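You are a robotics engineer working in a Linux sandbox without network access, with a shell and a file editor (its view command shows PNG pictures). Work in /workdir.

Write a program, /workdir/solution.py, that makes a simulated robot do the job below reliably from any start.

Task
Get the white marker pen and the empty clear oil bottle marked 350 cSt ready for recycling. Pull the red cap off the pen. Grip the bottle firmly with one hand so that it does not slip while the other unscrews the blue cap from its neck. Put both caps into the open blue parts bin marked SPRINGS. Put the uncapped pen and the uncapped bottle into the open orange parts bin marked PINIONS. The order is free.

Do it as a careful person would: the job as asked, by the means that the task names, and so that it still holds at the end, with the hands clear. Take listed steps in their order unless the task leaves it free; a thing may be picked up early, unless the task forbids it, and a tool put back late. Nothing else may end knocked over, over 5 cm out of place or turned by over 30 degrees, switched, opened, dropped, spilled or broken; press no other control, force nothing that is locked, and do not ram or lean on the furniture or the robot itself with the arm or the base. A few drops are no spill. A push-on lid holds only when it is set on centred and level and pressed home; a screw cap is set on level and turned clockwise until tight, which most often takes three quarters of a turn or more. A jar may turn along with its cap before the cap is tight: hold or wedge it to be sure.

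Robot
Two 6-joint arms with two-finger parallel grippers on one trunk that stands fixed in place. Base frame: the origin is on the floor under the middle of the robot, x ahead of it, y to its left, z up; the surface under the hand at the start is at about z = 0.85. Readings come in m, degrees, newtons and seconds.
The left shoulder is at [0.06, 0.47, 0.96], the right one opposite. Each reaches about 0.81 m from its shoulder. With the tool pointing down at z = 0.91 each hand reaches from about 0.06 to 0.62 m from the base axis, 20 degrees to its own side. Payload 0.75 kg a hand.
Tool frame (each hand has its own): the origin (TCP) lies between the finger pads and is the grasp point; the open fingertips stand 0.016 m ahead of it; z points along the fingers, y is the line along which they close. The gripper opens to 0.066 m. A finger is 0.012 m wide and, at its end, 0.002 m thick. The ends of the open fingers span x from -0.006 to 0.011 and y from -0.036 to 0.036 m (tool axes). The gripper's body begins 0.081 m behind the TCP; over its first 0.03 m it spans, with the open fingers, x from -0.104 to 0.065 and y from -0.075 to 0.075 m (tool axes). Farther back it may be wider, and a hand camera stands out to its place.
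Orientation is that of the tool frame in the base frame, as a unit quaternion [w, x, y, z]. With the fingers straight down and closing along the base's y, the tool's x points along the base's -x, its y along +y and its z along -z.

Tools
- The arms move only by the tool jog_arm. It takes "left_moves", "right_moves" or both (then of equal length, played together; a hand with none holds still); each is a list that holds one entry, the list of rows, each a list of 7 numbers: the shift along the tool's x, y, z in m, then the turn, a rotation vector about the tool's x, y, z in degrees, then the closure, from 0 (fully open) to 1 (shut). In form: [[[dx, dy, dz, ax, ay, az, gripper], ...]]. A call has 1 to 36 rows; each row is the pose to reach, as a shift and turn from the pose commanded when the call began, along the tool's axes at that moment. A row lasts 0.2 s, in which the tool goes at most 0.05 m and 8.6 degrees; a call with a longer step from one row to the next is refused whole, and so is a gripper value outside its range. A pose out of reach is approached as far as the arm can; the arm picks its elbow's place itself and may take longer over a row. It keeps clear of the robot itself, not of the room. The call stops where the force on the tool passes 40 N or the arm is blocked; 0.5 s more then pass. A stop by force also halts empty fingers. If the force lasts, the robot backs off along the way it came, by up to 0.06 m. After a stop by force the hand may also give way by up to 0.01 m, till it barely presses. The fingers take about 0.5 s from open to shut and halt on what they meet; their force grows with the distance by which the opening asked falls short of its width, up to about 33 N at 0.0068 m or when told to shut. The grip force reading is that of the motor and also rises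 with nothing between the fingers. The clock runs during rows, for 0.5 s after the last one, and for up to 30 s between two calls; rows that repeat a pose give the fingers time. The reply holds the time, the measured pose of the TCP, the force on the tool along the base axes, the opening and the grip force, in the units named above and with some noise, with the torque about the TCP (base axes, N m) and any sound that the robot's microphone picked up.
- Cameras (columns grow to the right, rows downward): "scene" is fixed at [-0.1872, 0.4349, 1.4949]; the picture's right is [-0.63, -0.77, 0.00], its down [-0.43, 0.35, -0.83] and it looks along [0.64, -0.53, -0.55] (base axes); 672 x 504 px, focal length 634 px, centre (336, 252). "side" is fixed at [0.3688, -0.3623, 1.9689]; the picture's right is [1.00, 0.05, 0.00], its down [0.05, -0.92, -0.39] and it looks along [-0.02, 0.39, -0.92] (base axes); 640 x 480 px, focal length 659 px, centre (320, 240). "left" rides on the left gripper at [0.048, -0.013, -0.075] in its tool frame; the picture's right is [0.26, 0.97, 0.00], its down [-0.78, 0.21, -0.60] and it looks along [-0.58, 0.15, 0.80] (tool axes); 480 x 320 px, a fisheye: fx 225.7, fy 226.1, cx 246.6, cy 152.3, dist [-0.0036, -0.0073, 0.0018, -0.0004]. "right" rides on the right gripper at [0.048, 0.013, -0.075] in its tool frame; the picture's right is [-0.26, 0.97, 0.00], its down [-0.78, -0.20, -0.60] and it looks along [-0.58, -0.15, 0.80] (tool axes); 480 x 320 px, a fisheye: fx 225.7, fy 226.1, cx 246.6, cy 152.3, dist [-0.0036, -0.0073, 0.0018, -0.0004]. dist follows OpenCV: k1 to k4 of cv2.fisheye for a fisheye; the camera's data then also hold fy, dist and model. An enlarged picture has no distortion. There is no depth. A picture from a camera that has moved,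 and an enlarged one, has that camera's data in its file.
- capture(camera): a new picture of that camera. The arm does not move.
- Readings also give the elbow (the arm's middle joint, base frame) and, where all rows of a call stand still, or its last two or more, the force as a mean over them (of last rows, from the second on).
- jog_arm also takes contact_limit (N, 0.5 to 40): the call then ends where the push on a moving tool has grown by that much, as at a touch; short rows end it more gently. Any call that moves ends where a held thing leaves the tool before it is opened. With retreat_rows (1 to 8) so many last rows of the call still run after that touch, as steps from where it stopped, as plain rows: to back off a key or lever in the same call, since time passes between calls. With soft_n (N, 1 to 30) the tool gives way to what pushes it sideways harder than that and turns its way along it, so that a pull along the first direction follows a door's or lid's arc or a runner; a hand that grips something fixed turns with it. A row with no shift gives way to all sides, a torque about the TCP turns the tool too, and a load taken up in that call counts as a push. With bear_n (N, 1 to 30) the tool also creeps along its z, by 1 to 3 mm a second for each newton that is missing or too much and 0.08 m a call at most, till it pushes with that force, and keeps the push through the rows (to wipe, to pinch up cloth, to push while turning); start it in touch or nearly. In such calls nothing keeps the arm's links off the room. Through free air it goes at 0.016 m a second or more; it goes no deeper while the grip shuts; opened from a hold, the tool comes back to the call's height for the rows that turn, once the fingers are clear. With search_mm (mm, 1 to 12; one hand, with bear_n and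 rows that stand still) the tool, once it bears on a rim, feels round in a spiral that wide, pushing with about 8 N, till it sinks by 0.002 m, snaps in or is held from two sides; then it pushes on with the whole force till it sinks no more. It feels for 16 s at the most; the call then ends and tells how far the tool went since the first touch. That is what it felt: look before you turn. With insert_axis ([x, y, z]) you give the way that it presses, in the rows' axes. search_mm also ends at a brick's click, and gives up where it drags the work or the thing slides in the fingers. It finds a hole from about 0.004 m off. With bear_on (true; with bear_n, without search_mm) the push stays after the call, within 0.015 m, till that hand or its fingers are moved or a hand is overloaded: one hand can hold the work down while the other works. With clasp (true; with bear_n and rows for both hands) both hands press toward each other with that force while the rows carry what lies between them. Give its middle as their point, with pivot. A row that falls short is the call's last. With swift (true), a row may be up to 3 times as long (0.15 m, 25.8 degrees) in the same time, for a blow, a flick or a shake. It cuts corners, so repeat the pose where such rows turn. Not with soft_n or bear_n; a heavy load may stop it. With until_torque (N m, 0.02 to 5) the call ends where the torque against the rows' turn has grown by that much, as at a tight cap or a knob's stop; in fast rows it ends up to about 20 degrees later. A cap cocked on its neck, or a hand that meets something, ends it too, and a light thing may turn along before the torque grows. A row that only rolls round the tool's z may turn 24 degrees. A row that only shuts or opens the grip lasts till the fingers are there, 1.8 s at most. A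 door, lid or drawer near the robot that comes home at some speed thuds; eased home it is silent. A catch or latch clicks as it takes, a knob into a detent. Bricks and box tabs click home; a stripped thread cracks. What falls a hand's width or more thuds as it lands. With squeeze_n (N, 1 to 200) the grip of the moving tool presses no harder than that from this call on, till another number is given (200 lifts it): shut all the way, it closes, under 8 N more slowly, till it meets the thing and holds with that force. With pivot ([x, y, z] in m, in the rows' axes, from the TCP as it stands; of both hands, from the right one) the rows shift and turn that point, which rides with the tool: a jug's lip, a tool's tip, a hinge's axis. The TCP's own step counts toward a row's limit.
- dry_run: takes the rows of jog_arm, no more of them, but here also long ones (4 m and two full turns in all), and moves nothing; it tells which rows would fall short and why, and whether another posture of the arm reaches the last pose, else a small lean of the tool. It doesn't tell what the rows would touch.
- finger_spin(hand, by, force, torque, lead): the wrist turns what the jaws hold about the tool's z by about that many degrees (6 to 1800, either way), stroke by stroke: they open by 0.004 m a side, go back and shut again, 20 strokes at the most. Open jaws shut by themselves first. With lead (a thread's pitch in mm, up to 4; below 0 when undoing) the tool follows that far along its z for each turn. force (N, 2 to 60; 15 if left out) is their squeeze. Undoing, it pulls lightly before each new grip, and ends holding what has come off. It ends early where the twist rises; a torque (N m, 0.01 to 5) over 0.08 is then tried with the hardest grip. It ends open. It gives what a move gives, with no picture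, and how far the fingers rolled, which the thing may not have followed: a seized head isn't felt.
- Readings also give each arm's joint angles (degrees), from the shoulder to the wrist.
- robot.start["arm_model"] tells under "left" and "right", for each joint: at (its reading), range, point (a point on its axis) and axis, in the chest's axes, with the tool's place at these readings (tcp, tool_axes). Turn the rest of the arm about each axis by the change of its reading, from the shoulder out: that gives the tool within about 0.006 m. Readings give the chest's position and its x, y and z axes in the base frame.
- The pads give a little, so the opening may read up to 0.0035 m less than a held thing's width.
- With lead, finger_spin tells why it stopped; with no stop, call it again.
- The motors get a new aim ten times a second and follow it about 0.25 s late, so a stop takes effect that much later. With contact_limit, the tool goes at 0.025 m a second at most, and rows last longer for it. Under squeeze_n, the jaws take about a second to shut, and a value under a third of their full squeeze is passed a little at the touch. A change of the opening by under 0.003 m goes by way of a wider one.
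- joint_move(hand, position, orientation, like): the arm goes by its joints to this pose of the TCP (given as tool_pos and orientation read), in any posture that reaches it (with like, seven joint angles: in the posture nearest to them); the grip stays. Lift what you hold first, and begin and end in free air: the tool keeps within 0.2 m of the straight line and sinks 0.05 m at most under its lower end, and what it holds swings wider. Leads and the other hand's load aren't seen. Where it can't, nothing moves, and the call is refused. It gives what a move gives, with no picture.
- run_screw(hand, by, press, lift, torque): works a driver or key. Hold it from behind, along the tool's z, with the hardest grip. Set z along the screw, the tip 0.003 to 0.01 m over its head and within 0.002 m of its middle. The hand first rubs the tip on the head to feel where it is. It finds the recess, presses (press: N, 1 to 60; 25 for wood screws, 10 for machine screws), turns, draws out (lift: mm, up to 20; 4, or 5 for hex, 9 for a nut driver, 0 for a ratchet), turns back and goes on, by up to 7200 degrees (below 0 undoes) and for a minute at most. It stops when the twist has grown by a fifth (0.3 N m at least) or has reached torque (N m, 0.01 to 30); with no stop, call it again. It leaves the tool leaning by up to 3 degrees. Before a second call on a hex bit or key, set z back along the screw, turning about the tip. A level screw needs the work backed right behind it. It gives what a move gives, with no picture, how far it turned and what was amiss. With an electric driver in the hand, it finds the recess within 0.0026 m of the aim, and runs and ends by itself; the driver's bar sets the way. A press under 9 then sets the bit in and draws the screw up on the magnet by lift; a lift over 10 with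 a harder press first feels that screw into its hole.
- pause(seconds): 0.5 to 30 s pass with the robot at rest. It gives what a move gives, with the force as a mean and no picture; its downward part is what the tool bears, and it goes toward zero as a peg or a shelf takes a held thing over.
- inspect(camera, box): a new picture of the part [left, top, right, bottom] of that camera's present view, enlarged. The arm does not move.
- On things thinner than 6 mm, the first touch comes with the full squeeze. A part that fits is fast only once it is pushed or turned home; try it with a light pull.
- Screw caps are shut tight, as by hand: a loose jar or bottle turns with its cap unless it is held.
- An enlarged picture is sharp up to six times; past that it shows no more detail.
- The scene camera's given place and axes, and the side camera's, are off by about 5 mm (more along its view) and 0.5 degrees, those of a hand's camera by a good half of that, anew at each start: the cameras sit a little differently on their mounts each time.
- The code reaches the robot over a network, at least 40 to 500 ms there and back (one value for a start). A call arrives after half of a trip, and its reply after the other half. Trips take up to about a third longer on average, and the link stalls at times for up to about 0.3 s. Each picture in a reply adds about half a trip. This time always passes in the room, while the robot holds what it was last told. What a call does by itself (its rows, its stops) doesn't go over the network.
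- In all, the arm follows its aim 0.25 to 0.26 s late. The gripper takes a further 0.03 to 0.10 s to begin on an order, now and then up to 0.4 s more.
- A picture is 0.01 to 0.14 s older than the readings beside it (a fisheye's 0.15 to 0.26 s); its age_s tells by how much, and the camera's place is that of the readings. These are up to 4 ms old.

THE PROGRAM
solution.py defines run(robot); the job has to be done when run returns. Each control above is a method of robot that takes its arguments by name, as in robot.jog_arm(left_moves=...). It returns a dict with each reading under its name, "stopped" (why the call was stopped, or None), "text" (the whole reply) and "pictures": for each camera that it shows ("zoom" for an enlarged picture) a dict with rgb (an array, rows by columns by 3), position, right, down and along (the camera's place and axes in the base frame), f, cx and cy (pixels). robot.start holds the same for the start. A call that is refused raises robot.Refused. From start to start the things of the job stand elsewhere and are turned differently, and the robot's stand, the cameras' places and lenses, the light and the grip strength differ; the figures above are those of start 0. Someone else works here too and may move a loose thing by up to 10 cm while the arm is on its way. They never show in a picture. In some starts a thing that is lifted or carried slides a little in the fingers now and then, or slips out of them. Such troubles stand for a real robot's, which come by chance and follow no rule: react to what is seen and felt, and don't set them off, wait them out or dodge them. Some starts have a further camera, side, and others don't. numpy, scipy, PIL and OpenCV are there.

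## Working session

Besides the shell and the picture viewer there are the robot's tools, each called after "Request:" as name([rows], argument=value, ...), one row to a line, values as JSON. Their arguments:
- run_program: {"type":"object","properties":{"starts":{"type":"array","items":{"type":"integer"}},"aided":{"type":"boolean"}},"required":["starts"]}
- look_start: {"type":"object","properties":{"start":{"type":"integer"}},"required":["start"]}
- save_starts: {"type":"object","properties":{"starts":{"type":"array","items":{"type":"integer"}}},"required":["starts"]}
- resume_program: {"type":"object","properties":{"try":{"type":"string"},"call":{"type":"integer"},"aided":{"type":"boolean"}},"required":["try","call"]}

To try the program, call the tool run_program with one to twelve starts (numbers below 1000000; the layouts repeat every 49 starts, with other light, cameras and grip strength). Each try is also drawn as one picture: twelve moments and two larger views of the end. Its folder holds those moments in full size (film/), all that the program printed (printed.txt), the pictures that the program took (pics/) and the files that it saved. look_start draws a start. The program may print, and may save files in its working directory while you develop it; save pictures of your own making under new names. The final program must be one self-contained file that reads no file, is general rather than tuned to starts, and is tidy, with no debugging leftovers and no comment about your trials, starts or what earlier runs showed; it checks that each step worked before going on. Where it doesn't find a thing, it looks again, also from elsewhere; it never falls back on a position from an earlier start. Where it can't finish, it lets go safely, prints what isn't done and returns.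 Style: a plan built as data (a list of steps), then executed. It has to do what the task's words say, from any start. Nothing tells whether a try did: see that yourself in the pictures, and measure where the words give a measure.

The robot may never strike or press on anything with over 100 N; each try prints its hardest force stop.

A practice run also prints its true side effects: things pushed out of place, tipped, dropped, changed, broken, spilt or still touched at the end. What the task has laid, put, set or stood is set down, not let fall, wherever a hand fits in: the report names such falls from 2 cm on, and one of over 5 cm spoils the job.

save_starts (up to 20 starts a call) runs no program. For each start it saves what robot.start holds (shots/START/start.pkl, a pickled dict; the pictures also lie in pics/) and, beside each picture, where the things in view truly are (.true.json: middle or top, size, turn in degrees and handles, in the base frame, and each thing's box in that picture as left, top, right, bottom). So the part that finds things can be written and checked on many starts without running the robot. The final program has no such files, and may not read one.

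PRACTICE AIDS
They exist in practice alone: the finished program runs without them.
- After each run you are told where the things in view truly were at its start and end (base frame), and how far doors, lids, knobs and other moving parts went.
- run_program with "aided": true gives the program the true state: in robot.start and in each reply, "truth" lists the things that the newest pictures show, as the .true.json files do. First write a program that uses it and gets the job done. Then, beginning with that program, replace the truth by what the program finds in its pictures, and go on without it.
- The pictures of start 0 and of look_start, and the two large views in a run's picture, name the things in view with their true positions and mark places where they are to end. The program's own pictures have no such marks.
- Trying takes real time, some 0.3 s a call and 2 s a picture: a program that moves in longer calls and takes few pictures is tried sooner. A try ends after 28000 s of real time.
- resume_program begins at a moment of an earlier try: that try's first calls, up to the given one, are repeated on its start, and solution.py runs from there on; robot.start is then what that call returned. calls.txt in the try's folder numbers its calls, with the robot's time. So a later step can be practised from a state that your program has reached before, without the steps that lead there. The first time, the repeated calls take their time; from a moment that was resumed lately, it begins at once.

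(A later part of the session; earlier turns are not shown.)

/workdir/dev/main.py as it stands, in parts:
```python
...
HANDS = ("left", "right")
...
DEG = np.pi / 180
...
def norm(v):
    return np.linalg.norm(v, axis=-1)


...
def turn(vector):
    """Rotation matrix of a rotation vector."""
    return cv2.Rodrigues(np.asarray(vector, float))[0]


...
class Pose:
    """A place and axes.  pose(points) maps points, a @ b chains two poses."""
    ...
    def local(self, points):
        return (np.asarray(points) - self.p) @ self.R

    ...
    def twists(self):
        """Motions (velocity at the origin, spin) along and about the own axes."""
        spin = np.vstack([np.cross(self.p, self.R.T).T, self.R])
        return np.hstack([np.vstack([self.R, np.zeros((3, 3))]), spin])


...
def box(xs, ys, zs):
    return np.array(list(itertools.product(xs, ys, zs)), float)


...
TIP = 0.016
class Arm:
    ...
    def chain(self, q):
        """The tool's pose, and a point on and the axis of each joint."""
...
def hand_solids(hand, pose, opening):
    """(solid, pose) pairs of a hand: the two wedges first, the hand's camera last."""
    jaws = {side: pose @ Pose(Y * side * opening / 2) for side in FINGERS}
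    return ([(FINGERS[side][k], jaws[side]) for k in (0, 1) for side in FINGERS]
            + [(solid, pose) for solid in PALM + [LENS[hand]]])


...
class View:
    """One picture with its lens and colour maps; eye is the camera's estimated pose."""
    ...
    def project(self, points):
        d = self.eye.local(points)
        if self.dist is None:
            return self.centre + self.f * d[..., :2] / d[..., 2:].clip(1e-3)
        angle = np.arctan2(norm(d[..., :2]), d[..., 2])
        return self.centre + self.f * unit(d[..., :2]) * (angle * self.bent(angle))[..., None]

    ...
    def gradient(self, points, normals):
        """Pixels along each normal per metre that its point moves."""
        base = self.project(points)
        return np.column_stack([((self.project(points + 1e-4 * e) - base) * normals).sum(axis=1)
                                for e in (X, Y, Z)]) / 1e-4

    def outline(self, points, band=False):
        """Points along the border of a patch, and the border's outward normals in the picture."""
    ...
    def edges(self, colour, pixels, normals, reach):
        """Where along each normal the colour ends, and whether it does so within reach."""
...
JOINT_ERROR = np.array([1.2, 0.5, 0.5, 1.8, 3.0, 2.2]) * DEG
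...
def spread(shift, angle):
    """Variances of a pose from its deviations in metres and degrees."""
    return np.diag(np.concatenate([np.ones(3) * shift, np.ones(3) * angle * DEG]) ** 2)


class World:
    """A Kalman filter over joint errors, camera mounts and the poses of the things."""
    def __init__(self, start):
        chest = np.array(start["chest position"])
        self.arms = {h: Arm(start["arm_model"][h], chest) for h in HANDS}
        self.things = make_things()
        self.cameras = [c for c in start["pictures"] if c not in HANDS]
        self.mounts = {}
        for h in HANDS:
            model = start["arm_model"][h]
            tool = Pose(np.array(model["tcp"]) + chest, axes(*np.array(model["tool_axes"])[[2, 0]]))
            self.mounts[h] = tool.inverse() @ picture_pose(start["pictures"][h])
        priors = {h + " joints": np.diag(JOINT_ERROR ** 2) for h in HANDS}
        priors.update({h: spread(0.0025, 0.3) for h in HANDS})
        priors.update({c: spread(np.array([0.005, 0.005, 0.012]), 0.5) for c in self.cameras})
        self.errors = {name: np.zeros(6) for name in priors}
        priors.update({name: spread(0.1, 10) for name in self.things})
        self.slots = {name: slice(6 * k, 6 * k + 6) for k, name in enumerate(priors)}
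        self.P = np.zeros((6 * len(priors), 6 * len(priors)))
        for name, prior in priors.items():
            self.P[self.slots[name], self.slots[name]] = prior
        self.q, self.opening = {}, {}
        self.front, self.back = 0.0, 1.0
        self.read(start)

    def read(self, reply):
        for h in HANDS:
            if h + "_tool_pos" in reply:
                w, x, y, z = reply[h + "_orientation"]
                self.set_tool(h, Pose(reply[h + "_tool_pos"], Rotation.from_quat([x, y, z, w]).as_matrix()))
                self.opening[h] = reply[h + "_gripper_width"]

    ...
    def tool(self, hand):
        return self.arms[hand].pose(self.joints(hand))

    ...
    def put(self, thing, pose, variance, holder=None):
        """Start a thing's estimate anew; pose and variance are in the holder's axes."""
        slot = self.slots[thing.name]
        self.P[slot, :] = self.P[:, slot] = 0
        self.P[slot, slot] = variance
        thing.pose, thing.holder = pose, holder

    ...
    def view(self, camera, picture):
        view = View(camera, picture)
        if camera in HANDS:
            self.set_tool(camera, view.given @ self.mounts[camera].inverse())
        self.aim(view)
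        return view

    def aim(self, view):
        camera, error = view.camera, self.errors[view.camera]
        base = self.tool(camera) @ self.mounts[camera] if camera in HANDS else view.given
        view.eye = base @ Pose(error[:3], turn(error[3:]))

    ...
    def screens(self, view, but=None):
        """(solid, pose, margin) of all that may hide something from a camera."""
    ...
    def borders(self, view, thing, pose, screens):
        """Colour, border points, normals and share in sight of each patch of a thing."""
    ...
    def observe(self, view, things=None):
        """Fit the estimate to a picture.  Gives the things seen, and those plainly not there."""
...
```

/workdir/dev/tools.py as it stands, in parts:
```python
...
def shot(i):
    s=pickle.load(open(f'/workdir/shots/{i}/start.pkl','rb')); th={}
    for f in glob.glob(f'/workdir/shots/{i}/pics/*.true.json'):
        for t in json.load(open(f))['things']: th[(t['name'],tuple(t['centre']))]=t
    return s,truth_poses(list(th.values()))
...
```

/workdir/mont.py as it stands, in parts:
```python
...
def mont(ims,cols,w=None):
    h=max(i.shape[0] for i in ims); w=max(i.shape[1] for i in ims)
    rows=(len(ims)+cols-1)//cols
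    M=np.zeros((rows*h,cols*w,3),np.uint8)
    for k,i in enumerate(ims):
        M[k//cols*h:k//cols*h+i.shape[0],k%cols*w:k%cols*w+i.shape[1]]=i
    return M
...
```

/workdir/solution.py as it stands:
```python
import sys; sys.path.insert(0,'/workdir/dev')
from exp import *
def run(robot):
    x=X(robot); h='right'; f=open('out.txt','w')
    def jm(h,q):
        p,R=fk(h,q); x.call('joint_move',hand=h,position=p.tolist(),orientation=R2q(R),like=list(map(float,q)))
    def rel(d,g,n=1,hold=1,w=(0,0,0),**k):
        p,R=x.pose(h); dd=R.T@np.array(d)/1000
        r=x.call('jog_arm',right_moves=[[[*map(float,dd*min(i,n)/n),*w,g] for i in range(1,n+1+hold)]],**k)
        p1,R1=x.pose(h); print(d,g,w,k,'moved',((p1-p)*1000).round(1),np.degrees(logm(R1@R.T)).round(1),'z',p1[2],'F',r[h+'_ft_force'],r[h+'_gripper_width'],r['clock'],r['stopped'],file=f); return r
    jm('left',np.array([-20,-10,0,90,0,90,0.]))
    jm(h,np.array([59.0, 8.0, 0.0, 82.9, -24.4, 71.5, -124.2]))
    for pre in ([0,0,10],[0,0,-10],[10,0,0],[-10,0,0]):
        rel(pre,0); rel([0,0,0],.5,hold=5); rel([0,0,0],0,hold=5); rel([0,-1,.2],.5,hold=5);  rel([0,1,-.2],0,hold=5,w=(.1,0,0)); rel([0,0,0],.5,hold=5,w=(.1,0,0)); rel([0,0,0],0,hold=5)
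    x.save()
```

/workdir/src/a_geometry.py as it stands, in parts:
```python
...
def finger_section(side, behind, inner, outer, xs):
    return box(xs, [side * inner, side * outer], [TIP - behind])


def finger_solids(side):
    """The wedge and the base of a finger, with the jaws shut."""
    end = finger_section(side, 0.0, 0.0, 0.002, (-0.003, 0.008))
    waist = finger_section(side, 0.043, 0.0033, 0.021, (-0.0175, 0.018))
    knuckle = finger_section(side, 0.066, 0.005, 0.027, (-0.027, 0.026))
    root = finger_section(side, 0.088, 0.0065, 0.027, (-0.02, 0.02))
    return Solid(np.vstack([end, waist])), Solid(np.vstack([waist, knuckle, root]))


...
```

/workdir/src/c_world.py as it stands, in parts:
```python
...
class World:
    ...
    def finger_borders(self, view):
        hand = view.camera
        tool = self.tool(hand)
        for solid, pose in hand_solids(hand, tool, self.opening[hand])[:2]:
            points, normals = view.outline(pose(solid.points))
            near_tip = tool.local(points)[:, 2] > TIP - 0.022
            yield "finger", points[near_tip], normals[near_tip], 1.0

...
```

```bash
cd /workdir && cat build.py dev/tools.py dev/t1.py m.py mont.py; cat shots/0/pics/000_scene.true.json | head -c 5000
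```

```text
import glob,sys
src=''.join(open(f).read() for f in sorted(glob.glob('/workdir/src/*.py'))).rstrip()+'\n'
open('/workdir/dev/main.py','w').write(src)
if len(sys.argv)>1 and sys.argv[1]=='final': open('/workdir/solution.py','w').write(src)
import sys,pickle,json,glob,time
sys.path.insert(0,'/workdir/dev'); sys.path.insert(0,'/workdir')
from main import *
from mont import mont
np.set_printoptions(precision=1,suppress=True,linewidth=170)
def shot(i):
    s=pickle.load(open(f'/workdir/shots/{i}/start.pkl','rb')); th={}
    for f in glob.glob(f'/workdir/shots/{i}/pics/*.true.json'):
        for t in json.load(open(f))['things']: th[(t['name'],tuple(t['centre']))]=t
    return s,truth_poses(list(th.values()))
def truth_poses(T):
    o={}; bins=sorted([t for t in T if t['name']=='parts bin'],key=lambda t:t['centre'][1]); g={t['name']:t for t in T}
    for n,t in zip(('blue bin','orange bin'),bins): o[n]=Pose(t['centre'],turn(Z*t['yaw']*DEG))
    if 'marker pen' in g and 'marker cap' in g:
        a=np.array(g['marker cap']['centre'])-g['marker pen']['centre']; a[2]=0
        o['pen']=Pose(np.array(g['marker pen']['centre'])+Z*.0005,axes(a))
    if 'damper oil bottle' in g: o['bottle']=Pose(g['damper oil bottle']['centre'])
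    return o
def overlay(w,v,k=2,things=None):
    im=cv2.resize(v.rgb[:,:,::-1].astype(np.uint8),None,fx=k,fy=k,interpolation=cv2.INTER_CUBIC)
    B=[b for t in (things or w.known()) for b in w.borders(v,t,w.where(t),w.screens(v,t))]
    if v.camera in HANDS: B+=list(w.finger_borders(v))
    for c,p,n,s in B:
        for a in v.project(p): cv2.circle(im,tuple(((a+.5)*k-.5).round().astype(int)),1 if k>1.4 else 0,(0,255,0),-1)
    return im
from tools import *
ims=[]
for i in range(0,49,4):
    s,T=shot(i); w=World(s); t0=time.time()
    for n,p in T.items(): w.put(w.things[n],p,spread(.0005,.3))
    o=''
    for c in ['scene','side','left','right']:
        v=w.view(c,s['pictures'][c]); seen,miss=w.observe(v); o+=f' {c}:'+','.join(t.name[:3] for t in seen)+'/'+','.join(t.name[:3] for t in miss)
        if i in (4,8) and c in HANDS: ims.append(overlay(w,v))
    print(i,o,'L',w.errors['left joints']/DEG,w.errors['left'][:3]*1000,round(time.time()-t0,1))
cv2.imwrite('/tmp/m.png',mont(ims,2))
import sys,cv2,os
from mont import mont
cols=int(sys.argv[1]); ims=[]
for f in sys.argv[2:]:
    im=cv2.imread(f); cv2.putText(im,os.path.basename(f)[:-4],(5,20),0,0.6,(0,255,255),2); ims.append(im)
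cv2.imwrite('/tmp/m.png',mont(ims,cols))
import pickle,sys,numpy as np,cv2
def mont(ims,cols,w=None):
    h=max(i.shape[0] for i in ims); w=max(i.shape[1] for i in ims)
    rows=(len(ims)+cols-1)//cols
    M=np.zeros((rows*h,cols*w,3),np.uint8)
    for k,i in enumerate(ims):
        M[k//cols*h:k//cols*h+i.shape[0],k%cols*w:k%cols*w+i.shape[1]]=i
    return M
if __name__=='__main__':
    cam=sys.argv[1]; ids=[int(a) for a in sys.argv[2:]]
    ims=[]
    for i in ids:
        s=pickle.load(open(f'shots/{i}/start.pkl','rb'))
        im=s['pictures'][cam]['rgb'][:,:,::-1].copy()
        cv2.putText(im,str(i),(5,25),0,0.9,(0,255,255),2)
        ims.append(im)
    cv2.imwrite('/tmp/m.png',mont(ims,3))
{"time_s": 0.0, "things": [{"name": "marker pen", "centre": [0.51, -0.059, 0.858], "size": [0.017, 0.017, 0.118], "yaw": 0.0, "tilt": 90, "foot_top_z": [0.848, 0.869], "box": [270, 276, 320, 306]}, {"name": "marker cap", "centre": [0.51, -0.112, 0.859], "size": [0.017, 0.017, 0.044], "yaw": 0.0, "tilt": 90, "foot_top_z": [0.848, 0.869], "box": [315, 267, 340, 285]}, {"name": "parts bin", "centre": [0.332, -0.145, 0.875], "size": [0.095, 0.15, 0.05], "yaw": 18.0, "tilt": 0, "foot_top_z": [0.85, 0.9], "box": [365, 266, 465, 362]}, {"name": "parts bin", "centre": [0.425, 0.115, 0.875], "size": [0.095, 0.15, 0.05], "yaw": 121.0, "tilt": 0, "foot_top_z": [0.85, 0.9], "box": [174, 308, 299, 399]}, {"name": "damper oil bottle", "centre": [0.479, 0.254, 0.905], "size": [0.037, 0.037, 0.11], "yaw": -52.0, "tilt": 0, "foot_top_z": [0.85, 0.96], "box": [107, 332, 146, 396]}, {"name": "oil bottle cap", "centre": [0.479, 0.254, 0.955], "size": [0.026, 0.026, 0.016], "yaw": -52.0, "tilt": 0, "foot_top_z": [0.947, 0.963], "box": [107, 318, 130, 340]}, {"name": "microfibre cloth", "centre": [0.673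, -0.737, 0.853], "corners": [[0.776, -0.827, 0.856], [0.761, -0.63, 0.853], [0.563, -0.644, 0.853], [0.578, -0.841, 0.853]], "top_z": 0.856, "own_corners": [[0.563, -0.644, 0.853], [0.578, -0.841, 0.853], [0.776, -0.827, 0.856], [0.761, -0.63, 0.853]], "lies_open": 1.0, "box": [433, 127, 550, 179]}, {"name": "dusting brush", "centre": [0.638, -0.444, 0.858], "size": [0.162, 0.027, 0.01], "yaw": -20.0, "tilt": 0, "foot_top_z": [0.853, 0.863], "box": [391, 172, 432, 210]}, {"name": "sponge", "centre": [0.75, -0.55, 0.869], "corners": [[0.795, -0.58, 0.882], [0.795, -0.52, 0.856], [0.705, -0.52, 0.856], [0.705, -0.58, 0.856]], "top_z": 0.885, "box": [389, 139, 436, 171]}]}
```

View /workdir/start0/pics/000_scene.png

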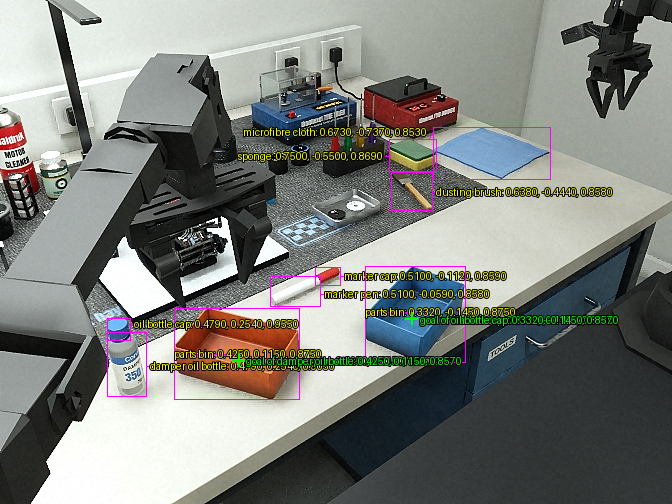

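View /workdir/start0/pics/000_side.png

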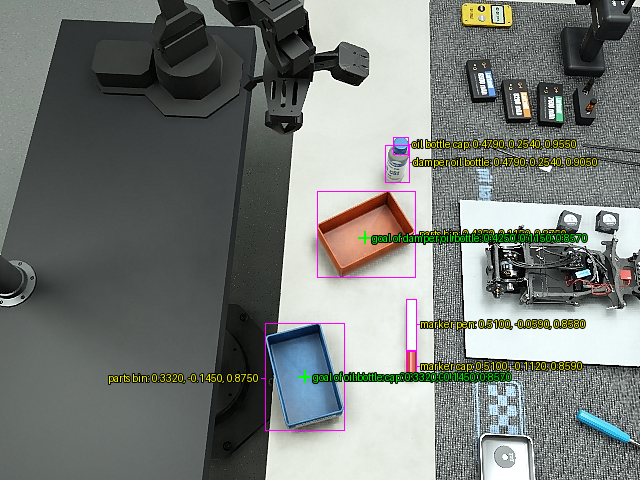

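```bash
cd /workdir && cat solution.py dev/exp.py; ls runs runs/005_start7/pics | head -80; python3 - <<'E'
import pickle
L=pickle.load(open('runs/005_start7/log.pkl','rb'))
print(type(L),len(L))
for x in L[:4]:
    print(type(x), x[0] if isinstance(x,(tuple,list)) else list(x.keys()))
E
```

```text
import sys; sys.path.insert(0,'/workdir/dev')
from exp import *
def run(robot):
    x=X(robot); h='right'; f=open('out.txt','w')
    def jm(h,q):
        p,R=fk(h,q); x.call('joint_move',hand=h,position=p.tolist(),orientation=R2q(R),like=list(map(float,q)))
    def rel(d,g,n=1,hold=1,w=(0,0,0),**k):
        p,R=x.pose(h); dd=R.T@np.array(d)/1000
        r=x.call('jog_arm',right_moves=[[[*map(float,dd*min(i,n)/n),*w,g] for i in range(1,n+1+hold)]],**k)
        p1,R1=x.pose(h); print(d,g,w,k,'moved',((p1-p)*1000).round(1),np.degrees(logm(R1@R.T)).round(1),'z',p1[2],'F',r[h+'_ft_force'],r[h+'_gripper_width'],r['clock'],r['stopped'],file=f); return r
    jm('left',np.array([-20,-10,0,90,0,90,0.]))
    jm(h,np.array([59.0, 8.0, 0.0, 82.9, -24.4, 71.5, -124.2]))
    for pre in ([0,0,10],[0,0,-10],[10,0,0],[-10,0,0]):
        rel(pre,0); rel([0,0,0],.5,hold=5); rel([0,0,0],0,hold=5); rel([0,-1,.2],.5,hold=5);  rel([0,1,-.2],0,hold=5,w=(.1,0,0)); rel([0,0,0],.5,hold=5,w=(.1,0,0)); rel([0,0,0],0,hold=5)
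    x.save()
import numpy as np,pickle
from kin import *
np.set_printoptions(precision=4,suppress=True,linewidth=160)
class X:
    def __init__(s,robot):
        s.r=robot; s.last=robot.start; s.grip={'left':0.,'right':0.}; s.log=[]
    def pose(s,h): return np.array(s.last[h+'_tool_pos']),q2R(s.last[h+'_orientation'])
    def call(s,name,**k):
        r=getattr(s.r,name)(**k)
        if 'left_tool_pos' in r: s.last=r
        s.log.append((name,k,r)); return r
    def go(s,h,p,R=None,g=None,step=0.04,hold=1,**k):
        p0,R0=s.pose(h); R=R0 if R is None else R
        d=R0.T@(np.array(p)-p0); w=np.degrees(logm(R0.T@R))
        n=int(max(1,np.ceil(np.linalg.norm(d)/step),np.ceil(np.linalg.norm(w)/8)))
        if g is not None: s.grip[h]=g
        rows=[[*map(float,d*min(i,n)/n),*map(float,w*min(i,n)/n),s.grip[h]] for i in range(1,n+1+hold)]
        r=s.call('jog_arm',**{h+'_moves':[rows]},**k)
        p1,R1=s.pose(h)
        print('go',h,np.array(p),'err mm',(p1-p)*1000,'deg',np.degrees(logm(R1@R.T)),'t',r['clock'],r['stopped'],'F',r[h+'_ft_force'],'w',r[h+'_gripper_width'],'q',r[h+'_joint angles'])
        return r
    def save(s): pickle.dump(s.log,open('log.pkl','wb'))
DOWN=np.diag([-1.,1,-1])
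runs:
004_start2
005_start7
006_start2
007_start9
008_start2

runs/005_start7/pics:
000_left.json
000_left.png
000_right.json
000_right.png
000_scene.json
000_scene.png
000_side.json
000_side.png
005_left.json
005_left.png
008_left.json
008_left.png
012_left.json
012_left.png
016_left.json
016_left.png
019_left.json
019_left.png
023_left.json
023_left.png
026_left.json
026_left.png
030_left.json
030_left.png
034_left.json
034_left.png
037_left.json
037_left.png
041_left.json
041_left.png
044_left.json
044_left.png
048_left.json
048_left.png
052_left.json
052_left.png
057_right.json
057_right.png
060_right.json
060_right.png
064_right.json
064_right.png
067_right.json
067_right.png
071_right.json
071_right.png
074_right.json
074_right.png
078_right.json
078_right.png
082_right.json
082_right.png
085_right.json
085_right.png
089_right.json
089_right.png
092_right.json
092_right.png
096_right.json
096_right.png
099_right.json
099_right.png
103_right.json
103_right.png
<class 'list'> 86
<class 'tuple'> joint_move
<class 'tuple'> joint_move
<class 'tuple'> pause
<class 'tuple'> capture
```

```bash
cd /workdir && cat > dev/t2.py <<'E'
from tools import *
import main
L=pickle.load(open('/workdir/runs/005_start7/log.pkl','rb'))
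s,T=shot(7); w=World(s)
print(np.array(s['arm_model']['left']['range']))
for n,p in T.items(): w.put(w.things[n],p,spread(.0004,.3))
main.JOINT_DRIFT*=0.3
fb=World.finger_borders; World.finger_borders=lambda s,v:[]
V={'left':[],'right':[]}
for name,k,r in L:
    w.read(r)
    for c,p in r.get('pictures',{}).items():
        if c in HANDS:
            v=w.view(c,p); seen,miss=w.observe(v); V[c].append(v)
for h in HANDS: print(h,w.errors[h+' joints']/DEG,w.errors[h][:3]*1000,w.errors[h][3:]/DEG,np.sqrt(np.diag(w.P)[w.slots[h]])[:3]*1000,w.opening[h])
ims=[]
for h in HANDS:
    med=np.percentile([v.rgb for v in V[h]],75,axis=0); v=V[h][-1]; w.aim(v)
    k=7; x0,y0=130,95
    im=cv2.resize(med[y0:y0+110,x0:x0+240,::-1].astype(np.uint8),None,fx=k,fy=k,interpolation=cv2.INTER_CUBIC)
    for solid,pose in hand_solids(h,w.tool(h),w.opening[h])[:2]:
        for a in v.project(v.outline(pose(solid.points))[0]): cv2.circle(im,tuple(((a-[x0,y0]+.5)*k-.5).round().astype(int)),2,(0,255,0),-1)
    ims.append(im)
pickle.dump((w.errors,),open('/tmp/err7.pkl','wb'))
cv2.imwrite('/tmp/m.png',mont(ims,1))
E
cd dev && python3 t2.py
```

```text
[[-175.  175.]
 [-104.   70.]
 [   0.    0.]
 [   2.  178.]
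 [-175.  175.]
 [-105.  126.]
 [-175.  175.]]
left [-0.6  0.6 -1.1 -0.8  3.8  0.8] [-0.1 -0.4  1.6] [ 0.3 -0.1 -0.1] [0.5 0.4 0.4] 0.066
right [-1.4  0.3 -0.3  1.4  2.   0.2] [-0.5 -0.2  2.8] [ 0.  -0.1 -0.1] [0.5 0.5 0.5] 0.066
```

View /tmp/m.png

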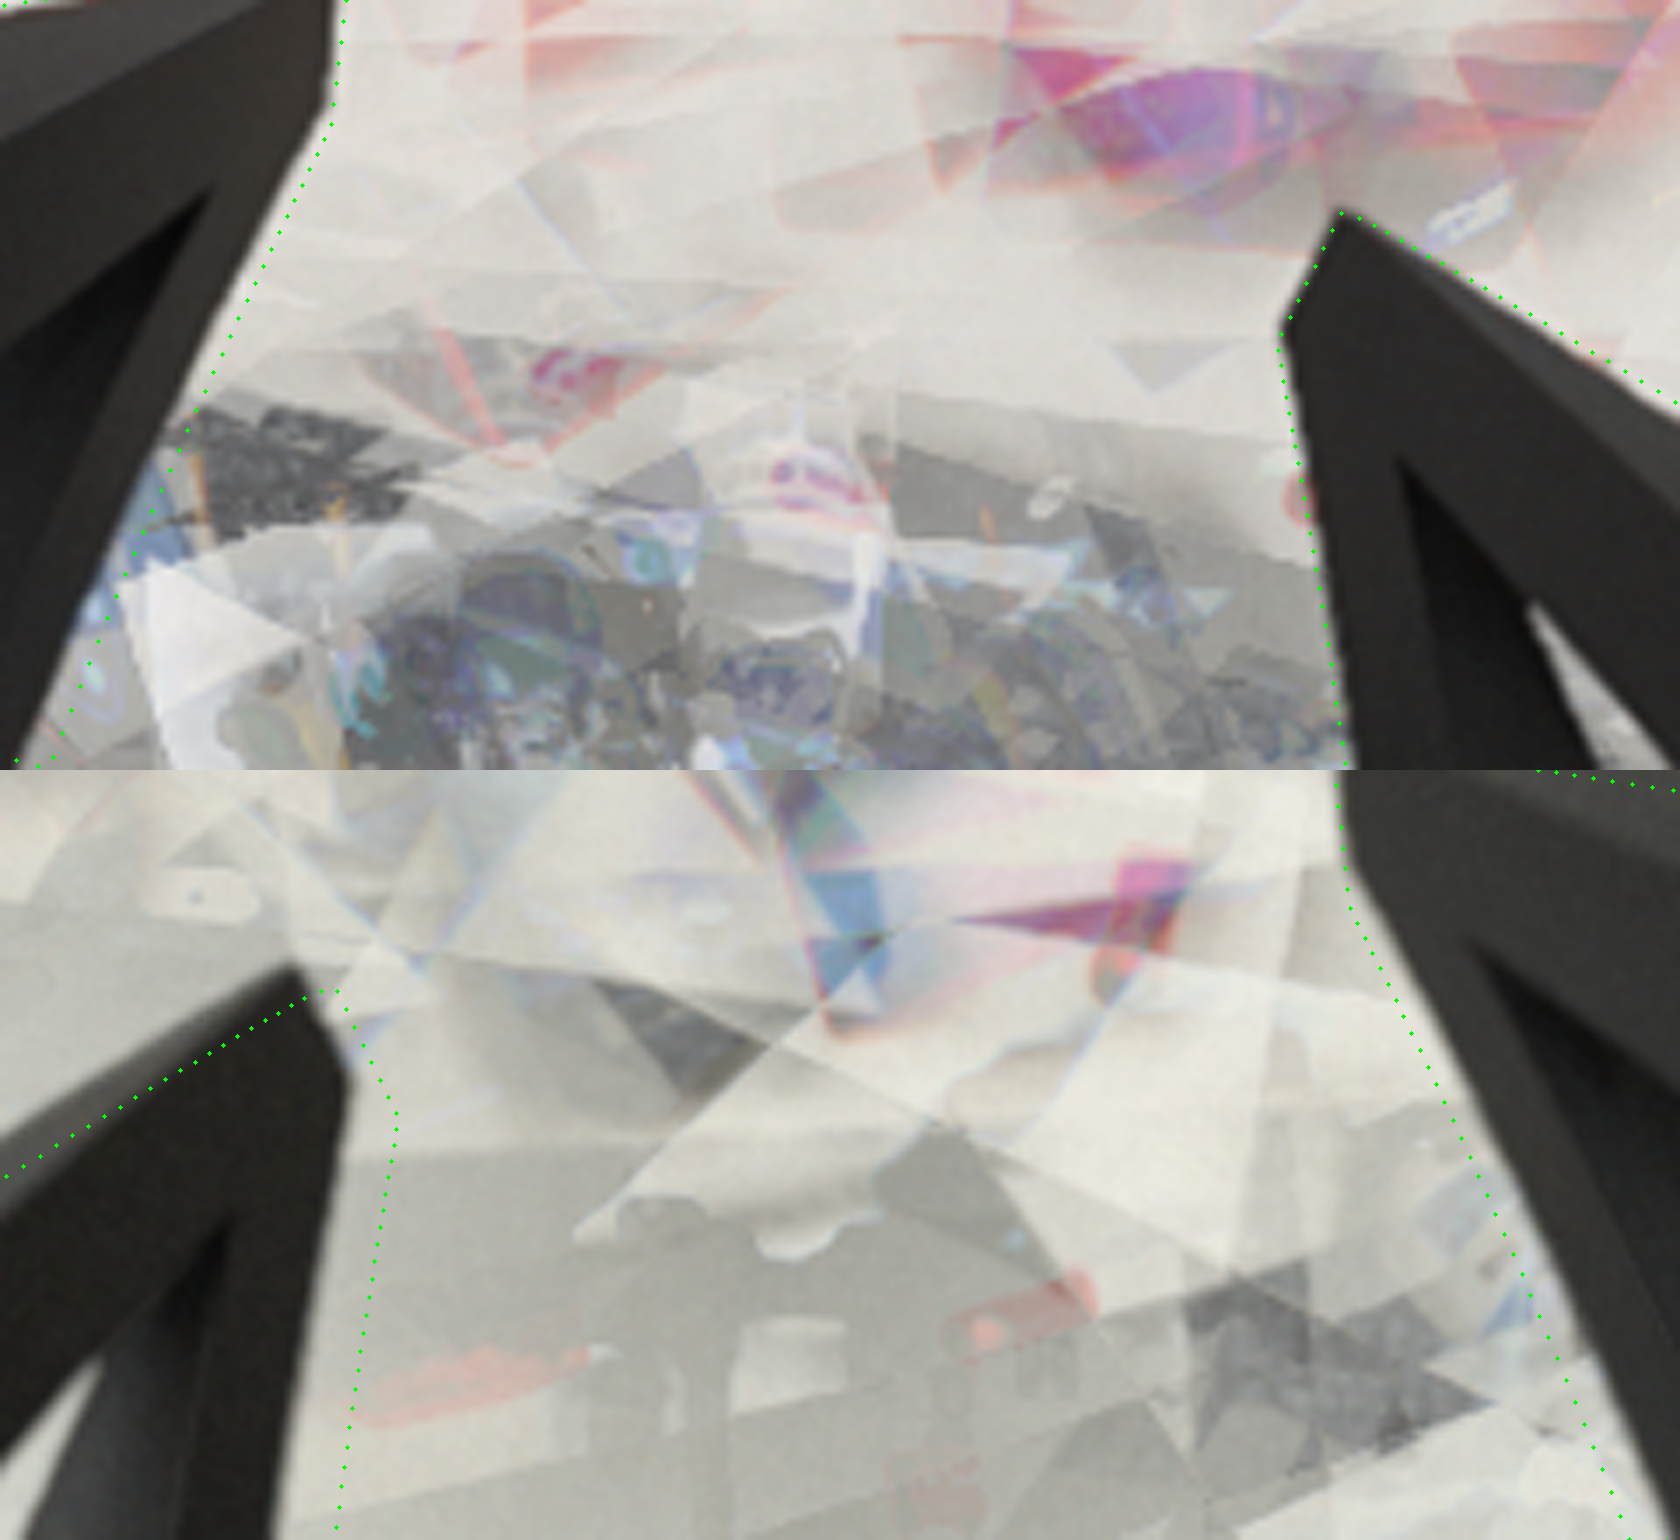

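```bash
cd /workdir && cat > dev/t3.py <<'E'
from tools import *
import main
from scipy.optimize import least_squares
def wedge(par,side,g=0.066):
    x0,x1,tz,ty,th,wx0,wx1,wi,wo=par
    return np.vstack([box((x0,x1),[side*(g/2+ty),side*(g/2+ty+th)],[tz]),box((wx0,wx1),[side*(g/2+wi),side*(g/2+wo)],[TIP-.043])])
par0=np.array([-.003,.008,.016,0,.002,-.0175,.018,.0033,.021]); par=par0.copy()
V=[]
for i in range(49):
    s,T=shot(i); w=World(s)
    for h in HANDS:
        v=View(h,s['pictures'][h]); v.rgb=v.rgb.astype(np.uint8); v.masks=v.chroma=None; v.mount=w.mounts[h]; v.e=np.zeros(6); v.i=i; V.append(v)
sig=np.array([.0025]*3+[.3*DEG]*3)
def corner_jac(v,par,side):
    P=wedge(par,side); pts,n=v.outline(P); k=pts[:,2]>TIP-.036; pts,n=pts[k],n[k]
    # edge membership: find the pair of vertices
    best=np.full(len(pts),1e9); I=np.zeros((len(pts),2),int); t=np.zeros(len(pts))
    for a in range(8):
        for b in range(a+1,8):
            d=P[b]-P[a]; u=((pts-P[a])@d/(d@d)).clip(0,1); e=norm(P[a]+u[:,None]*d-pts); m=e<best-1e-9
            best[m]=e[m]; I[m]=a,b; t[m]=u[m]
    g=v.gradient(pts,n); J=np.zeros((len(pts),9))
    for j in range(9):
        D=(wedge(par+np.eye(9)[j]*1e-4,side)-P)/1e-4
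        J[:,j]=(g*((1-t)[:,None]*D[I[:,0]]+t[:,None]*D[I[:,1]])).sum(1)
    return pts,n,g,J
for it,reach in enumerate((9,7,5,4,3,3,2,2)):
    A=np.diag(1/np.array([.002,.002,.0002,.0002,.0005,.004,.004,.003,.004])**2); b=A@(par0-par); S=[]; res=[]
    for v in V:
        v.eye=v.mount@Pose(v.e[:3],turn(v.e[3:])); Hs=[];Js=[];r=[];W=[]
        for side in (-1,1):
            pts,n,g,J=corner_jac(v,par,side); off,f=v.edges('finger',v.project(pts),n,reach)
            Hs.append(-np.hstack([g,np.cross(pts,g)])@v.eye.twists()); Js.append(J); r.append(off); W.append(f/(1+(off/max(.5,.4*reach))**2)*.25/.4**2)
        H,J,r,W=np.vstack(Hs),np.vstack(Js),np.concatenate(r),np.concatenate(W)
        H=np.column_stack([H,np.ones(len(r))]); C=np.linalg.inv(H.T@(W[:,None]*H)+np.diag(1/np.append(sig,.4)**2)); c=H.T@(W*r)-np.append(v.e/sig**2,0); B=H.T@(W[:,None]*J)
        if it>1: A+=J.T@(W[:,None]*J)-B.T@C@B; b+=J.T@(W*r)-B.T@C@c
        S.append((C,c,B)); res.append(r[W>0]); v.C=C; v.n=(W>0).mean()
    d=np.linalg.solve(A,b); par+=d
    for v,(C,c,B) in zip(V,S): st=C@(c-B@d); v.e+=st[:6]; v.bias=st[6]
    print(it,np.median(abs(np.concatenate(res))).round(2),par*1000)
for h in HANDS:
    E=np.array([v.e for v in V if v.camera==h]); print(h,'mean',E.mean(0)[:3]*1000,E.mean(0)[3:]/DEG,'std',E.std(0)[:3]*1000,(E.std(0)[3:]/DEG).round(2).tolist(),'bias',np.mean([v.bias for v in V]),np.std([v.bias for v in V]))
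for v in V:
    if v.i in(2,7): print(v.i,v.camera,v.e[:3]*1000,v.e[3:]/DEG,np.sqrt(np.diag(v.C))[:3]*1000,v.n)
print(np.sort([v.n for v in V]).round(1))
E
cd dev && python3 t3.py
```

```text
0 3.49 [ -3.    8.   16.    0.    2.  -17.5  18.    3.3  21. ]
1 1.35 [ -3.    8.   16.    0.    2.  -17.5  18.    3.3  21. ]
2 1.73 [ -1.1   8.6  15.9  -0.    1.8 -16.1  17.7   3.7  18.8]
3 0.17 [ -1.1   8.5  15.9  -0.    1.8 -16.2  17.6   3.9  19.1]
4 0.14 [ -1.2   8.5  15.9  -0.    1.8 -16.2  17.5   3.9  19.2]
5 0.13 [ -1.2   8.5  15.9  -0.    1.8 -16.2  17.5   3.9  19.2]
6 0.13 [ -1.2   8.5  15.9  -0.    1.8 -16.3  17.5   3.9  19.3]
7 0.13 [ -1.2   8.5  15.9  -0.    1.8 -16.3  17.5   3.9  19.3]
left mean [0.  0.4 0.8] [ 0.   0.  -0.1] std [1.6 1.4 2.4] [0.13, 0.09, 0.14] bias -0.012992135384240313 0.10010943200681706
right mean [ 0.1 -0.5 -0.5] [ 0.  -0.   0.2] std [1.9 1.9 3.9] [0.13, 0.08, 0.21] bias -0.012992135384240313 0.10010943200681706
2 left [-0.4  2.9  0.9] [ 0.  -0.1 -0. ] [0.4 0.3 0.5] 0.9924812030075187
2 right [-0.7  1.2 -1. ] [ 0.1 -0.   0.2] [0.4 0.3 0.5] 0.9777777777777777
7 left [ 0.2 -0.7  1.7] [ 0.2  0.1 -0.3] [0.4 0.4 0.5] 0.8444444444444444
7 right [0.5 0.9 6.4] [0.2 0.  0. ] [0.4 0.3 0.4] 0.9555555555555556
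[0.7 0.8 0.8 0.8 0.8 0.8 0.8 0.8 0.8 0.8 0.8 0.8 0.8 0.8 0.9 0.9 0.9 0.9 0.9 0.9 0.9 0.9 0.9 0.9 0.9 0.9 0.9 0.9 0.9 0.9 0.9 0.9 0.9 0.9 0.9 0.9 0.9 0.9 0.9 0.9 0.9 0.9
 0.9 0.9 0.9 0.9 0.9 0.9 0.9 0.9 0.9 0.9 0.9 0.9 0.9 0.9 0.9 0.9 0.9 0.9 0.9 0.9 0.9 0.9 0.9 0.9 0.9 0.9 1.  1.  1.  1.  1.  1.  1.  1.  1.  1.  1.  1.  1.  1.  1.  1.
 1.  1.  1.  1.  1.  1.  1.  1.  1.  1.  1.  1.  1.  1. ]
```

```bash
cd /workdir && python3 - <<'E'
import re
s=open('src/a_geometry.py').read()
s=s.replace("end = finger_section(side, 0.0, 0.0, 0.002, (-0.003, 0.008))","end = finger_section(side, 0.0, 0.0, 0.0018, (-0.0012, 0.0085))")
s=s.replace("waist = finger_section(side, 0.043, 0.0033, 0.021, (-0.0175, 0.018))","waist = finger_section(side, 0.043, 0.0039, 0.0193, (-0.0163, 0.0175))")
open('src/a_geometry.py','w').write(s)
s=open('src/c_world.py').read()
s=s.replace("> TIP - 0.022","> TIP - 0.035")
open('src/c_world.py','w').write(s)
E
python3 build.py; cat > dev/t2.py <<'E'
from tools import *
import main
L=pickle.load(open('/workdir/runs/005_start7/log.pkl','rb'))
for mode in (0,1):
  s,T=shot(7); w=World(s)
  for n,p in T.items(): w.put(w.things[n],p,spread(.0004,.3))
  if mode: World.finger_borders=lambda s,v:[]
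  V={'left':[],'right':[]}
  for name,k,r in L:
    w.read(r)
    for c,p in r.get('pictures',{}).items():
        if c in HANDS:
            v=w.view(c,p); e0=w.errors[c+' joints'].copy(); t0=w.tool(c); seen,miss=w.observe(v); V[c].append(v)
            if not mode: print(c,len(seen),len(miss),w.errors[c+' joints']/DEG,w.errors[c][:3]*1000,(w.tool(c).p-t0.p)*1000,w.opening[c])
  for h in HANDS: print(h,w.errors[h+' joints']/DEG,w.errors[h][:3]*1000,w.errors[h][3:]/DEG,np.sqrt(np.diag(w.P)[w.slots[h]])[:3]*1000,w.opening[h])
  for n,p in T.items(): print(n,(w.things[n].pose.p-p.p)*1000)
E
cd dev; python3 t2.py
```

```text
left 2 0 [-0.4  0.1 -0.  -1.4  3.   0.9] [ 0.9  0.3 -1.1] [-2.5 12.4  0.9] 0.066
left 4 0 [-0.6  0.6 -1.1 -0.9  3.7  0.6] [ 0.3 -0.2  1.2] [ 2.4 -1.   3.3] 0.066
left 3 0 [-1.   0.6 -1.1 -0.9  3.7  0.4] [ 0.2 -0.3  1.8] [ 2.8  1.3 -0.1] 0.066
left 2 0 [-1.   0.5 -1.  -0.8  4.   0.3] [ 0.3 -0.3  1.7] [-0.8  1.1  0.3] 0.066
left 3 0 [-0.8  0.5 -1.1 -1.2  3.7  0.2] [ 0.3 -0.4  1.7] [ 0.3 -1.1  0.7] 0.066
left 3 0 [-0.9  0.5 -0.9 -0.7  3.8  0.4] [ 0.4 -0.5  1.6] [-0.8  1.  -1.8] 0.066
left 2 0 [-0.7  0.6 -0.9 -1.   4.1  0.5] [ 0.3 -0.5  1.7] [-1.5 -0.2 -0.8] 0.066
left 3 0 [-0.6  0.5 -0.9 -0.7  3.9  0.6] [ 0.3 -0.5  1.6] [ 0.3 -1.3  1.1] 0.066
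left 2 0 [-0.7  0.6 -1.1 -0.8  3.7  0.3] [ 0.3 -0.5  1.7] [1.4 0.5 0.2] 0.066
left 3 0 [-0.9  0.5 -1.  -0.8  3.8  0.5] [ 0.3 -0.6  1.7] [1.  1.4 0.4] 0.066
left 2 0 [-0.8  0.6 -1.1 -0.9  4.2  0.4] [ 0.2 -0.6  1.7] [-1.7 -0.4 -0.4] 0.066
left 4 0 [-0.7  0.8 -1.1 -0.7  4.   0.5] [ 0.3 -0.6  1.7] [ 0.5 -1.6 -1. ] 0.066
left 3 0 [-0.8  0.8 -1.3 -0.7  3.9  0.5] [ 0.3 -0.6  1.7] [1.  0.5 0.8] 0.066
left 4 0 [-0.7  0.9 -1.4 -0.6  3.9  0.6] [ 0.3 -0.6  1.6] [ 0.2 -0.9  0.4] 0.066
right 3 0 [-1.8 -0.1 -0.3  1.2  2.7 -0.3] [0.5 1.  6.1] [-2.  -9.8  4.6] 0.066
right 3 0 [-1.9  0.6 -0.6  1.4  2.2 -0.1] [0.7 0.9 6.3] [ 3.9  1.5 -2. ] 0.066
right 4 0 [-1.7  0.8 -1.2  1.   2.4  0.3] [0.5 1.1 6.3] [ 1.5 -0.1  0.5] 0.066
right 3 0 [-1.3  0.6 -1.   1.3  2.3  0.2] [0.7 1.1 6.2] [-2.5  0.9 -0.3] 0.066
right 3 0 [-1.4  0.4 -0.9  1.1  2.6  0.1] [0.8 1.  6.3] [ 0.9 -2.   0.3] 0.066
right 3 0 [-1.1  0.4 -0.8  1.3  2.6  0.2] [0.8 0.9 6.4] [-2.4  1.  -0.6] 0.066
right 3 0 [-1.5  0.4 -0.6  1.3  2.1  0.1] [0.8 0.8 6.3] [ 3.7 -2.4 -1.2] 0.066
right 3 0 [-1.5  0.2 -0.3  1.3  2.2 -0.4] [0.8 0.9 6.4] [-0.7 -1.3 -1.3] 0.066
right 3 0 [-1.5  0.2 -0.3  1.6  2.3  0. ] [0.8 0.9 6.4] [-0.2  0.2  0.3] 0.066
right 3 0 [-1.7  0.3 -0.3  1.3  2.1  0.5] [0.8 0.9 6.3] [ 1.7 -1.  -0.4] 0.066
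right 2 0 [-1.5  0.1 -0.2  1.1  1.8  0.1] [0.9 0.9 6.3] [-1.3  0.9  1.7] 0.066
right 4 0 [-1.4  0.1 -0.2  1.6  1.9  0.1] [1.  1.  6.4] [-0.8  1.7  1.4] 0.066
right 4 0 [-1.4  0.  -0.2  1.4  2.  -0. ] [1.  1.  6.4] [ 0.6 -0.7  0.2] 0.066
right 2 0 [-1.5  0.  -0.2  1.2  1.7  0.2] [1.  1.  6.4] [ 1.1 -0.4 -0.2] 0.066
left [-0.7  0.8 -1.4 -0.7  3.9  0.3] [ 0.3 -0.6  1.6] [ 0.2 -0.  -0.2] [0.2 0.2 0.2] 0.066
right [-1.5  0.  -0.2  1.2  1.7  0.2] [1.  1.  6.4] [ 0.3 -0.2 -0.1] [0.2 0.2 0.2] 0.066
blue bin [-0.8 -0.9 -0.8]
orange bin [-0.2  1.4 -0.9]
pen [ 0.4 -0.6  0.1]
bottle [-0.5  0.4  1.4]
left [-0.7  0.8 -1.4 -0.7  3.9  0.5] [ 0.3 -0.4  1.5] [ 0.2 -0.1 -0.1] [0.5 0.5 0.6] 0.066
right [-1.4  0.5 -0.4  1.4  1.9  0.5] [-0.6  0.1  1.6] [-0.  -0.2 -0.1] [0.6 0.6 0.7] 0.066
blue bin [-1.  -1.2 -0.6]
orange bin [-0.5  1.3 -0.9]
pen [ 0.5 -0.6  0.1]
bottle [-0.4  0.3  1.2]
```

```bash
cd /workdir && cat > dev/t4.py <<'E'
# batch fit: per-picture free camera pose from things only, then explain by arm models
from tools import *
import main
from scipy.optimize import least_squares
L=pickle.load(open('/workdir/runs/005_start7/log.pkl','rb'))
s,T=shot(7); w=World(s)
for n,p in T.items(): w.put(w.things[n],p,spread(.0004,.3))
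D=[]
for name,k,r in L:
    w.read(r)
    for c,p in r.get('pictures',{}).items():
        if c in HANDS:
            v=w.view(c,p); seen,miss=w.observe(v); M=[]
            for t in seen:
                for pi,(col,pts,n,sh) in enumerate(w.borders(v,t,t.pose,w.screens(v,t))):
                    off,f=v.edges(col,v.project(pts),n,2); f&=abs(off)<1.5
                    if f.sum()>5: M.append((t.name,t.pose.local(pts[f]),n[f],(v.project(pts)+n*off[:,None])[f]))
            v.masks=v.chroma=v.rgb=v.grey=None; D.append((c,w.q[c].copy(),v,M))
names=list(T); fing={'left':np.array([.2,-.7,1.7])/1000,'right':np.array([.5,.9,6.4])/1000}
def run(ext,grav,fix,drift=0):
    def res(x,raw=False):
        R=[]; th={n:Pose(T[n].p+x[4*k:4*k+3],turn(Z*x[4*k+3])@T[n].R) for k,n in enumerate(names)}
        for i,(c,q,v,M) in enumerate(D):
            e=x[16+24*HANDS.index(c):][:24]; arm=w.arms[c]; t0,pts,sp=arm.chain(q)
            g=np.cross(t0.p-.1*t0.R[:,2]-pts,-Z); tau=(g*sp).sum(1)
            t=arm.pose(q+e[:6]+grav*e[18:24]*tau/np.array([1,.4,.3,.1,.1,1])+(x[64+6*i:70+6*i] if drift else 0))
            v.eye=Pose(ext*e[12:15])@t@Pose(ext*e[15:18])@w.mounts[c]@Pose(e[6:9],turn(e[9:12]))
            for n,p,nr,px in M:
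                r=((v.project(th[n](p))-px)*nr).sum(1); R.append((r-.7*r.mean())*(1 if raw else min(1,14/len(r))**.5/.35))
        if raw: return np.concatenate(R)
        R.append(x[:16]/np.tile([.0006,.0006,.0006,.4*DEG],4))
        for k,h in enumerate(HANDS):
            e=x[16+24*k:][:24]; R+=[e[:6]/JOINT_ERROR,(e[6:9]-fing[h]*fix)/(.0004 if fix else .003),e[9:12]/.005,e[12:18]/.004,e[18:]/(1.5*DEG)]
        if drift: R.append(x[64:]/drift/DEG)
        return np.concatenate(R)
    o=least_squares(res,np.zeros(64+(6*len(D) if drift else 0)),x_scale=.001,max_nfev=8); x=o.x
    print('ext',ext,'grav',grav,'fix',fix,'cost',round(2*o.cost),'rms',res(x,True).std().round(3))
    for k,h in enumerate(HANDS): e=x[16+24*k:][:24]; print('  ',h,e[:6]/DEG,e[6:9]*1000,e[12:18]*1000,e[18:]/DEG)
    if drift: print(x[64:].reshape(-1,6).std(0)/DEG*10)
for a in ((0,0,0),(0,0,1),(1,0,1),(0,1,1),(1,1,1),(0,1,0)): run(*a)
E
cd dev; time python3 t4.py
```

```text
ext 0 grav 0 fix 0 cost 3599 rms 0.502
   left [-0.1  0.4 -0.7 -0.7  4.   1.4] [ 0.5 -0.4  1.7] [ 0.  0. -0.  0.  0.  0.] [ 0. -0.  0.  0. -0.  0.]
   right [-0.8 -0.1  0.3  1.3  1.9  0.9] [0.1 0.9 4.5] [0. 0. 0. 0. 0. 0.] [0. 0. 0. 0. 0. 0.]
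ext 0 grav 0 fix 1 cost 3616 rms 0.502
   left [-0.1  0.4 -0.7 -0.7  4.   1.3] [ 0.4 -0.4  1.7] [-0. -0.  0.  0.  0. -0.] [-0. -0. -0. -0.  0.  0.]
   right [-0.8 -0.1  0.3  1.3  1.9  0.8] [0.3 0.8 4.7] [0. 0. 0. 0. 0. 0.] [0. 0. 0. 0. 0. 0.]
ext 1 grav 0 fix 1 cost 2686 rms 0.477
   left [ 0.3 -0.  -0.6 -0.7  4.   1.7] [ 0.2 -0.7  1.7] [10.8  2.9 -3.4 -0.1  0.1 -0.6] [-0. -0. -0. -0. -0.  0.]
   right [-0.5 -0.1  0.3  1.3  1.9  1. ] [0.5 0.9 6.4] [ 9.8 -0.5  0.1  1.1 -0.3 -1.3] [0. 0. 0. 0. 0. 0.]
ext 0 grav 1 fix 1 cost 3464 rms 0.49
   left [-0.2  1.1 -0.6 -0.7  4.1  1.3] [ 0.5 -1.2  2.3] [ 0. -0.  0.  0.  0.  0.] [ 0.  -0.7 -0.2  0.2  0.4 -0. ]
   right [-0.8  0.2 -0.1  1.3  1.9  0.8] [0.3 1.  4.3] [ 0.  0.  0. -0.  0. -0.] [-0.  -0.1  0.2 -0.1 -0.2  0. ]
ext 1 grav 1 fix 1 cost 2501 rms 0.459
   left [ 0.3  0.9 -0.4 -0.6  4.   1.7] [ 0.2 -0.7  1.7] [10.2  3.7  1.   0.1  0.1  1.8] [ 0.  -0.6 -0.3  0.3  0.5 -0. ]
   right [-0.5 -0.   0.3  1.4  2.   1.1] [0.5 0.9 6.4] [10.5 -0.4 -1.   1.3 -0.4 -2.7] [ 0.  -0.1 -0.  -0.  -0.2  0. ]
ext 0 grav 1 fix 0 cost 3423 rms 0.489
   left [-0.2  1.1 -0.7 -0.7  4.1  1.4] [ 0.6 -1.3  2.4] [0. 0. 0. 0. 0. 0.] [ 0.  -0.7 -0.2  0.2  0.4  0. ]
   right [-0.8  0.3  0.1  1.3  1.9  0.9] [0.1 1.3 3.6] [-0. -0. -0.  0. -0.  0.] [-0.  -0.1  0.1 -0.1 -0.2  0. ]
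real	0m40.038s
user	0m46.802s
sys	0m0.188s
```

```bash
cd /workdir/dev && sed -i 's/^for a in .*/for a in ((0,0,1,.15),(1,0,1,.15)): run(*a)/; s/max_nfev=8/max_nfev=4/' t4.py && time python3 t4.py
```

```text
ext 0 grav 0 fix 1 cost 632632 rms 7.959
   left [-0.1  0.1  0.2 -0.1  0.2  0. ] [ 1.1 -1.1  0.9] [-0. -0.  0. -0.  0. -0.] [ 0.  0.  0. -0.  0. -0.]
   right [-0.   0.1  0.1  0.   0.1  0. ] [ 0.2 -0.4  0.5] [-0.  0. -0.  0. -0.  0.] [-0.  0. -0. -0. -0.  0.]
[0.1 0.1 0.1 0.1 0.1 0. ]
ext 1 grav 0 fix 1 cost 560184 rms 7.493
   left [-0.   0.   0.1 -0.1  0.1  0. ] [ 0.7 -0.8  0.7] [-1.5  3.7 -0.4  0.4  0.6  1.1] [-0. -0.  0.  0. -0.  0.]
   right [-0.   0.   0.1  0.   0.1  0. ] [ 0.1 -0.3  0.4] [-0.3 -1.6 -0.8  0.   0.1  0.5] [ 0. -0.  0.  0.  0. -0.]
[0.1 0.  0.1 0.  0.  0. ]
real	0m25.563s
user	0m29.001s
sys	0m0.292s
```

```bash
cd /workdir/dev && sed -i "s/x_scale=.001,max_nfev=4/x_scale=1.,max_nfev=5/" t4.py && time python3 t4.py
```

```text
ext 0 grav 0 fix 1 cost 1894 rms 0.393
   left [-0.7  0.6 -1.1 -0.8  4.1  0.5] [ 0.4 -0.7  1.4] [0. 0. 0. 0. 0. 0.] [ 0. -0. -0. -0.  0.  0.]
   right [-1.4  0.2 -0.2  1.4  2.   0.1] [0.5 0.6 5. ] [ 0. -0.  0. -0. -0.  0.] [-0.  0.  0.  0.  0.  0.]
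[1.1 1.2 0.9 1.5 1.1 1. ]
ext 1 grav 0 fix 1 cost 1686 rms 0.379
   left [ 0.2 -0.  -0.6 -0.5  4.   1.5] [ 0.2 -0.7  1.7] [ 9.8  4.4 -1.7  0.5 -0.2 -0.6] [-0. -0.  0.  0.  0.  0.]
   right [-0.9  0.6 -0.3  1.4  1.9  0.7] [0.5 0.9 6.4] [ 4.8 -3.3  3.   1.6  0.5 -1.6] [-0.  0.  0.  0. -0. -0.]
[0.8 1.  0.8 0.9 0.9 0.9]
real	0m30.339s
user	0m34.445s
sys	0m0.320s
```

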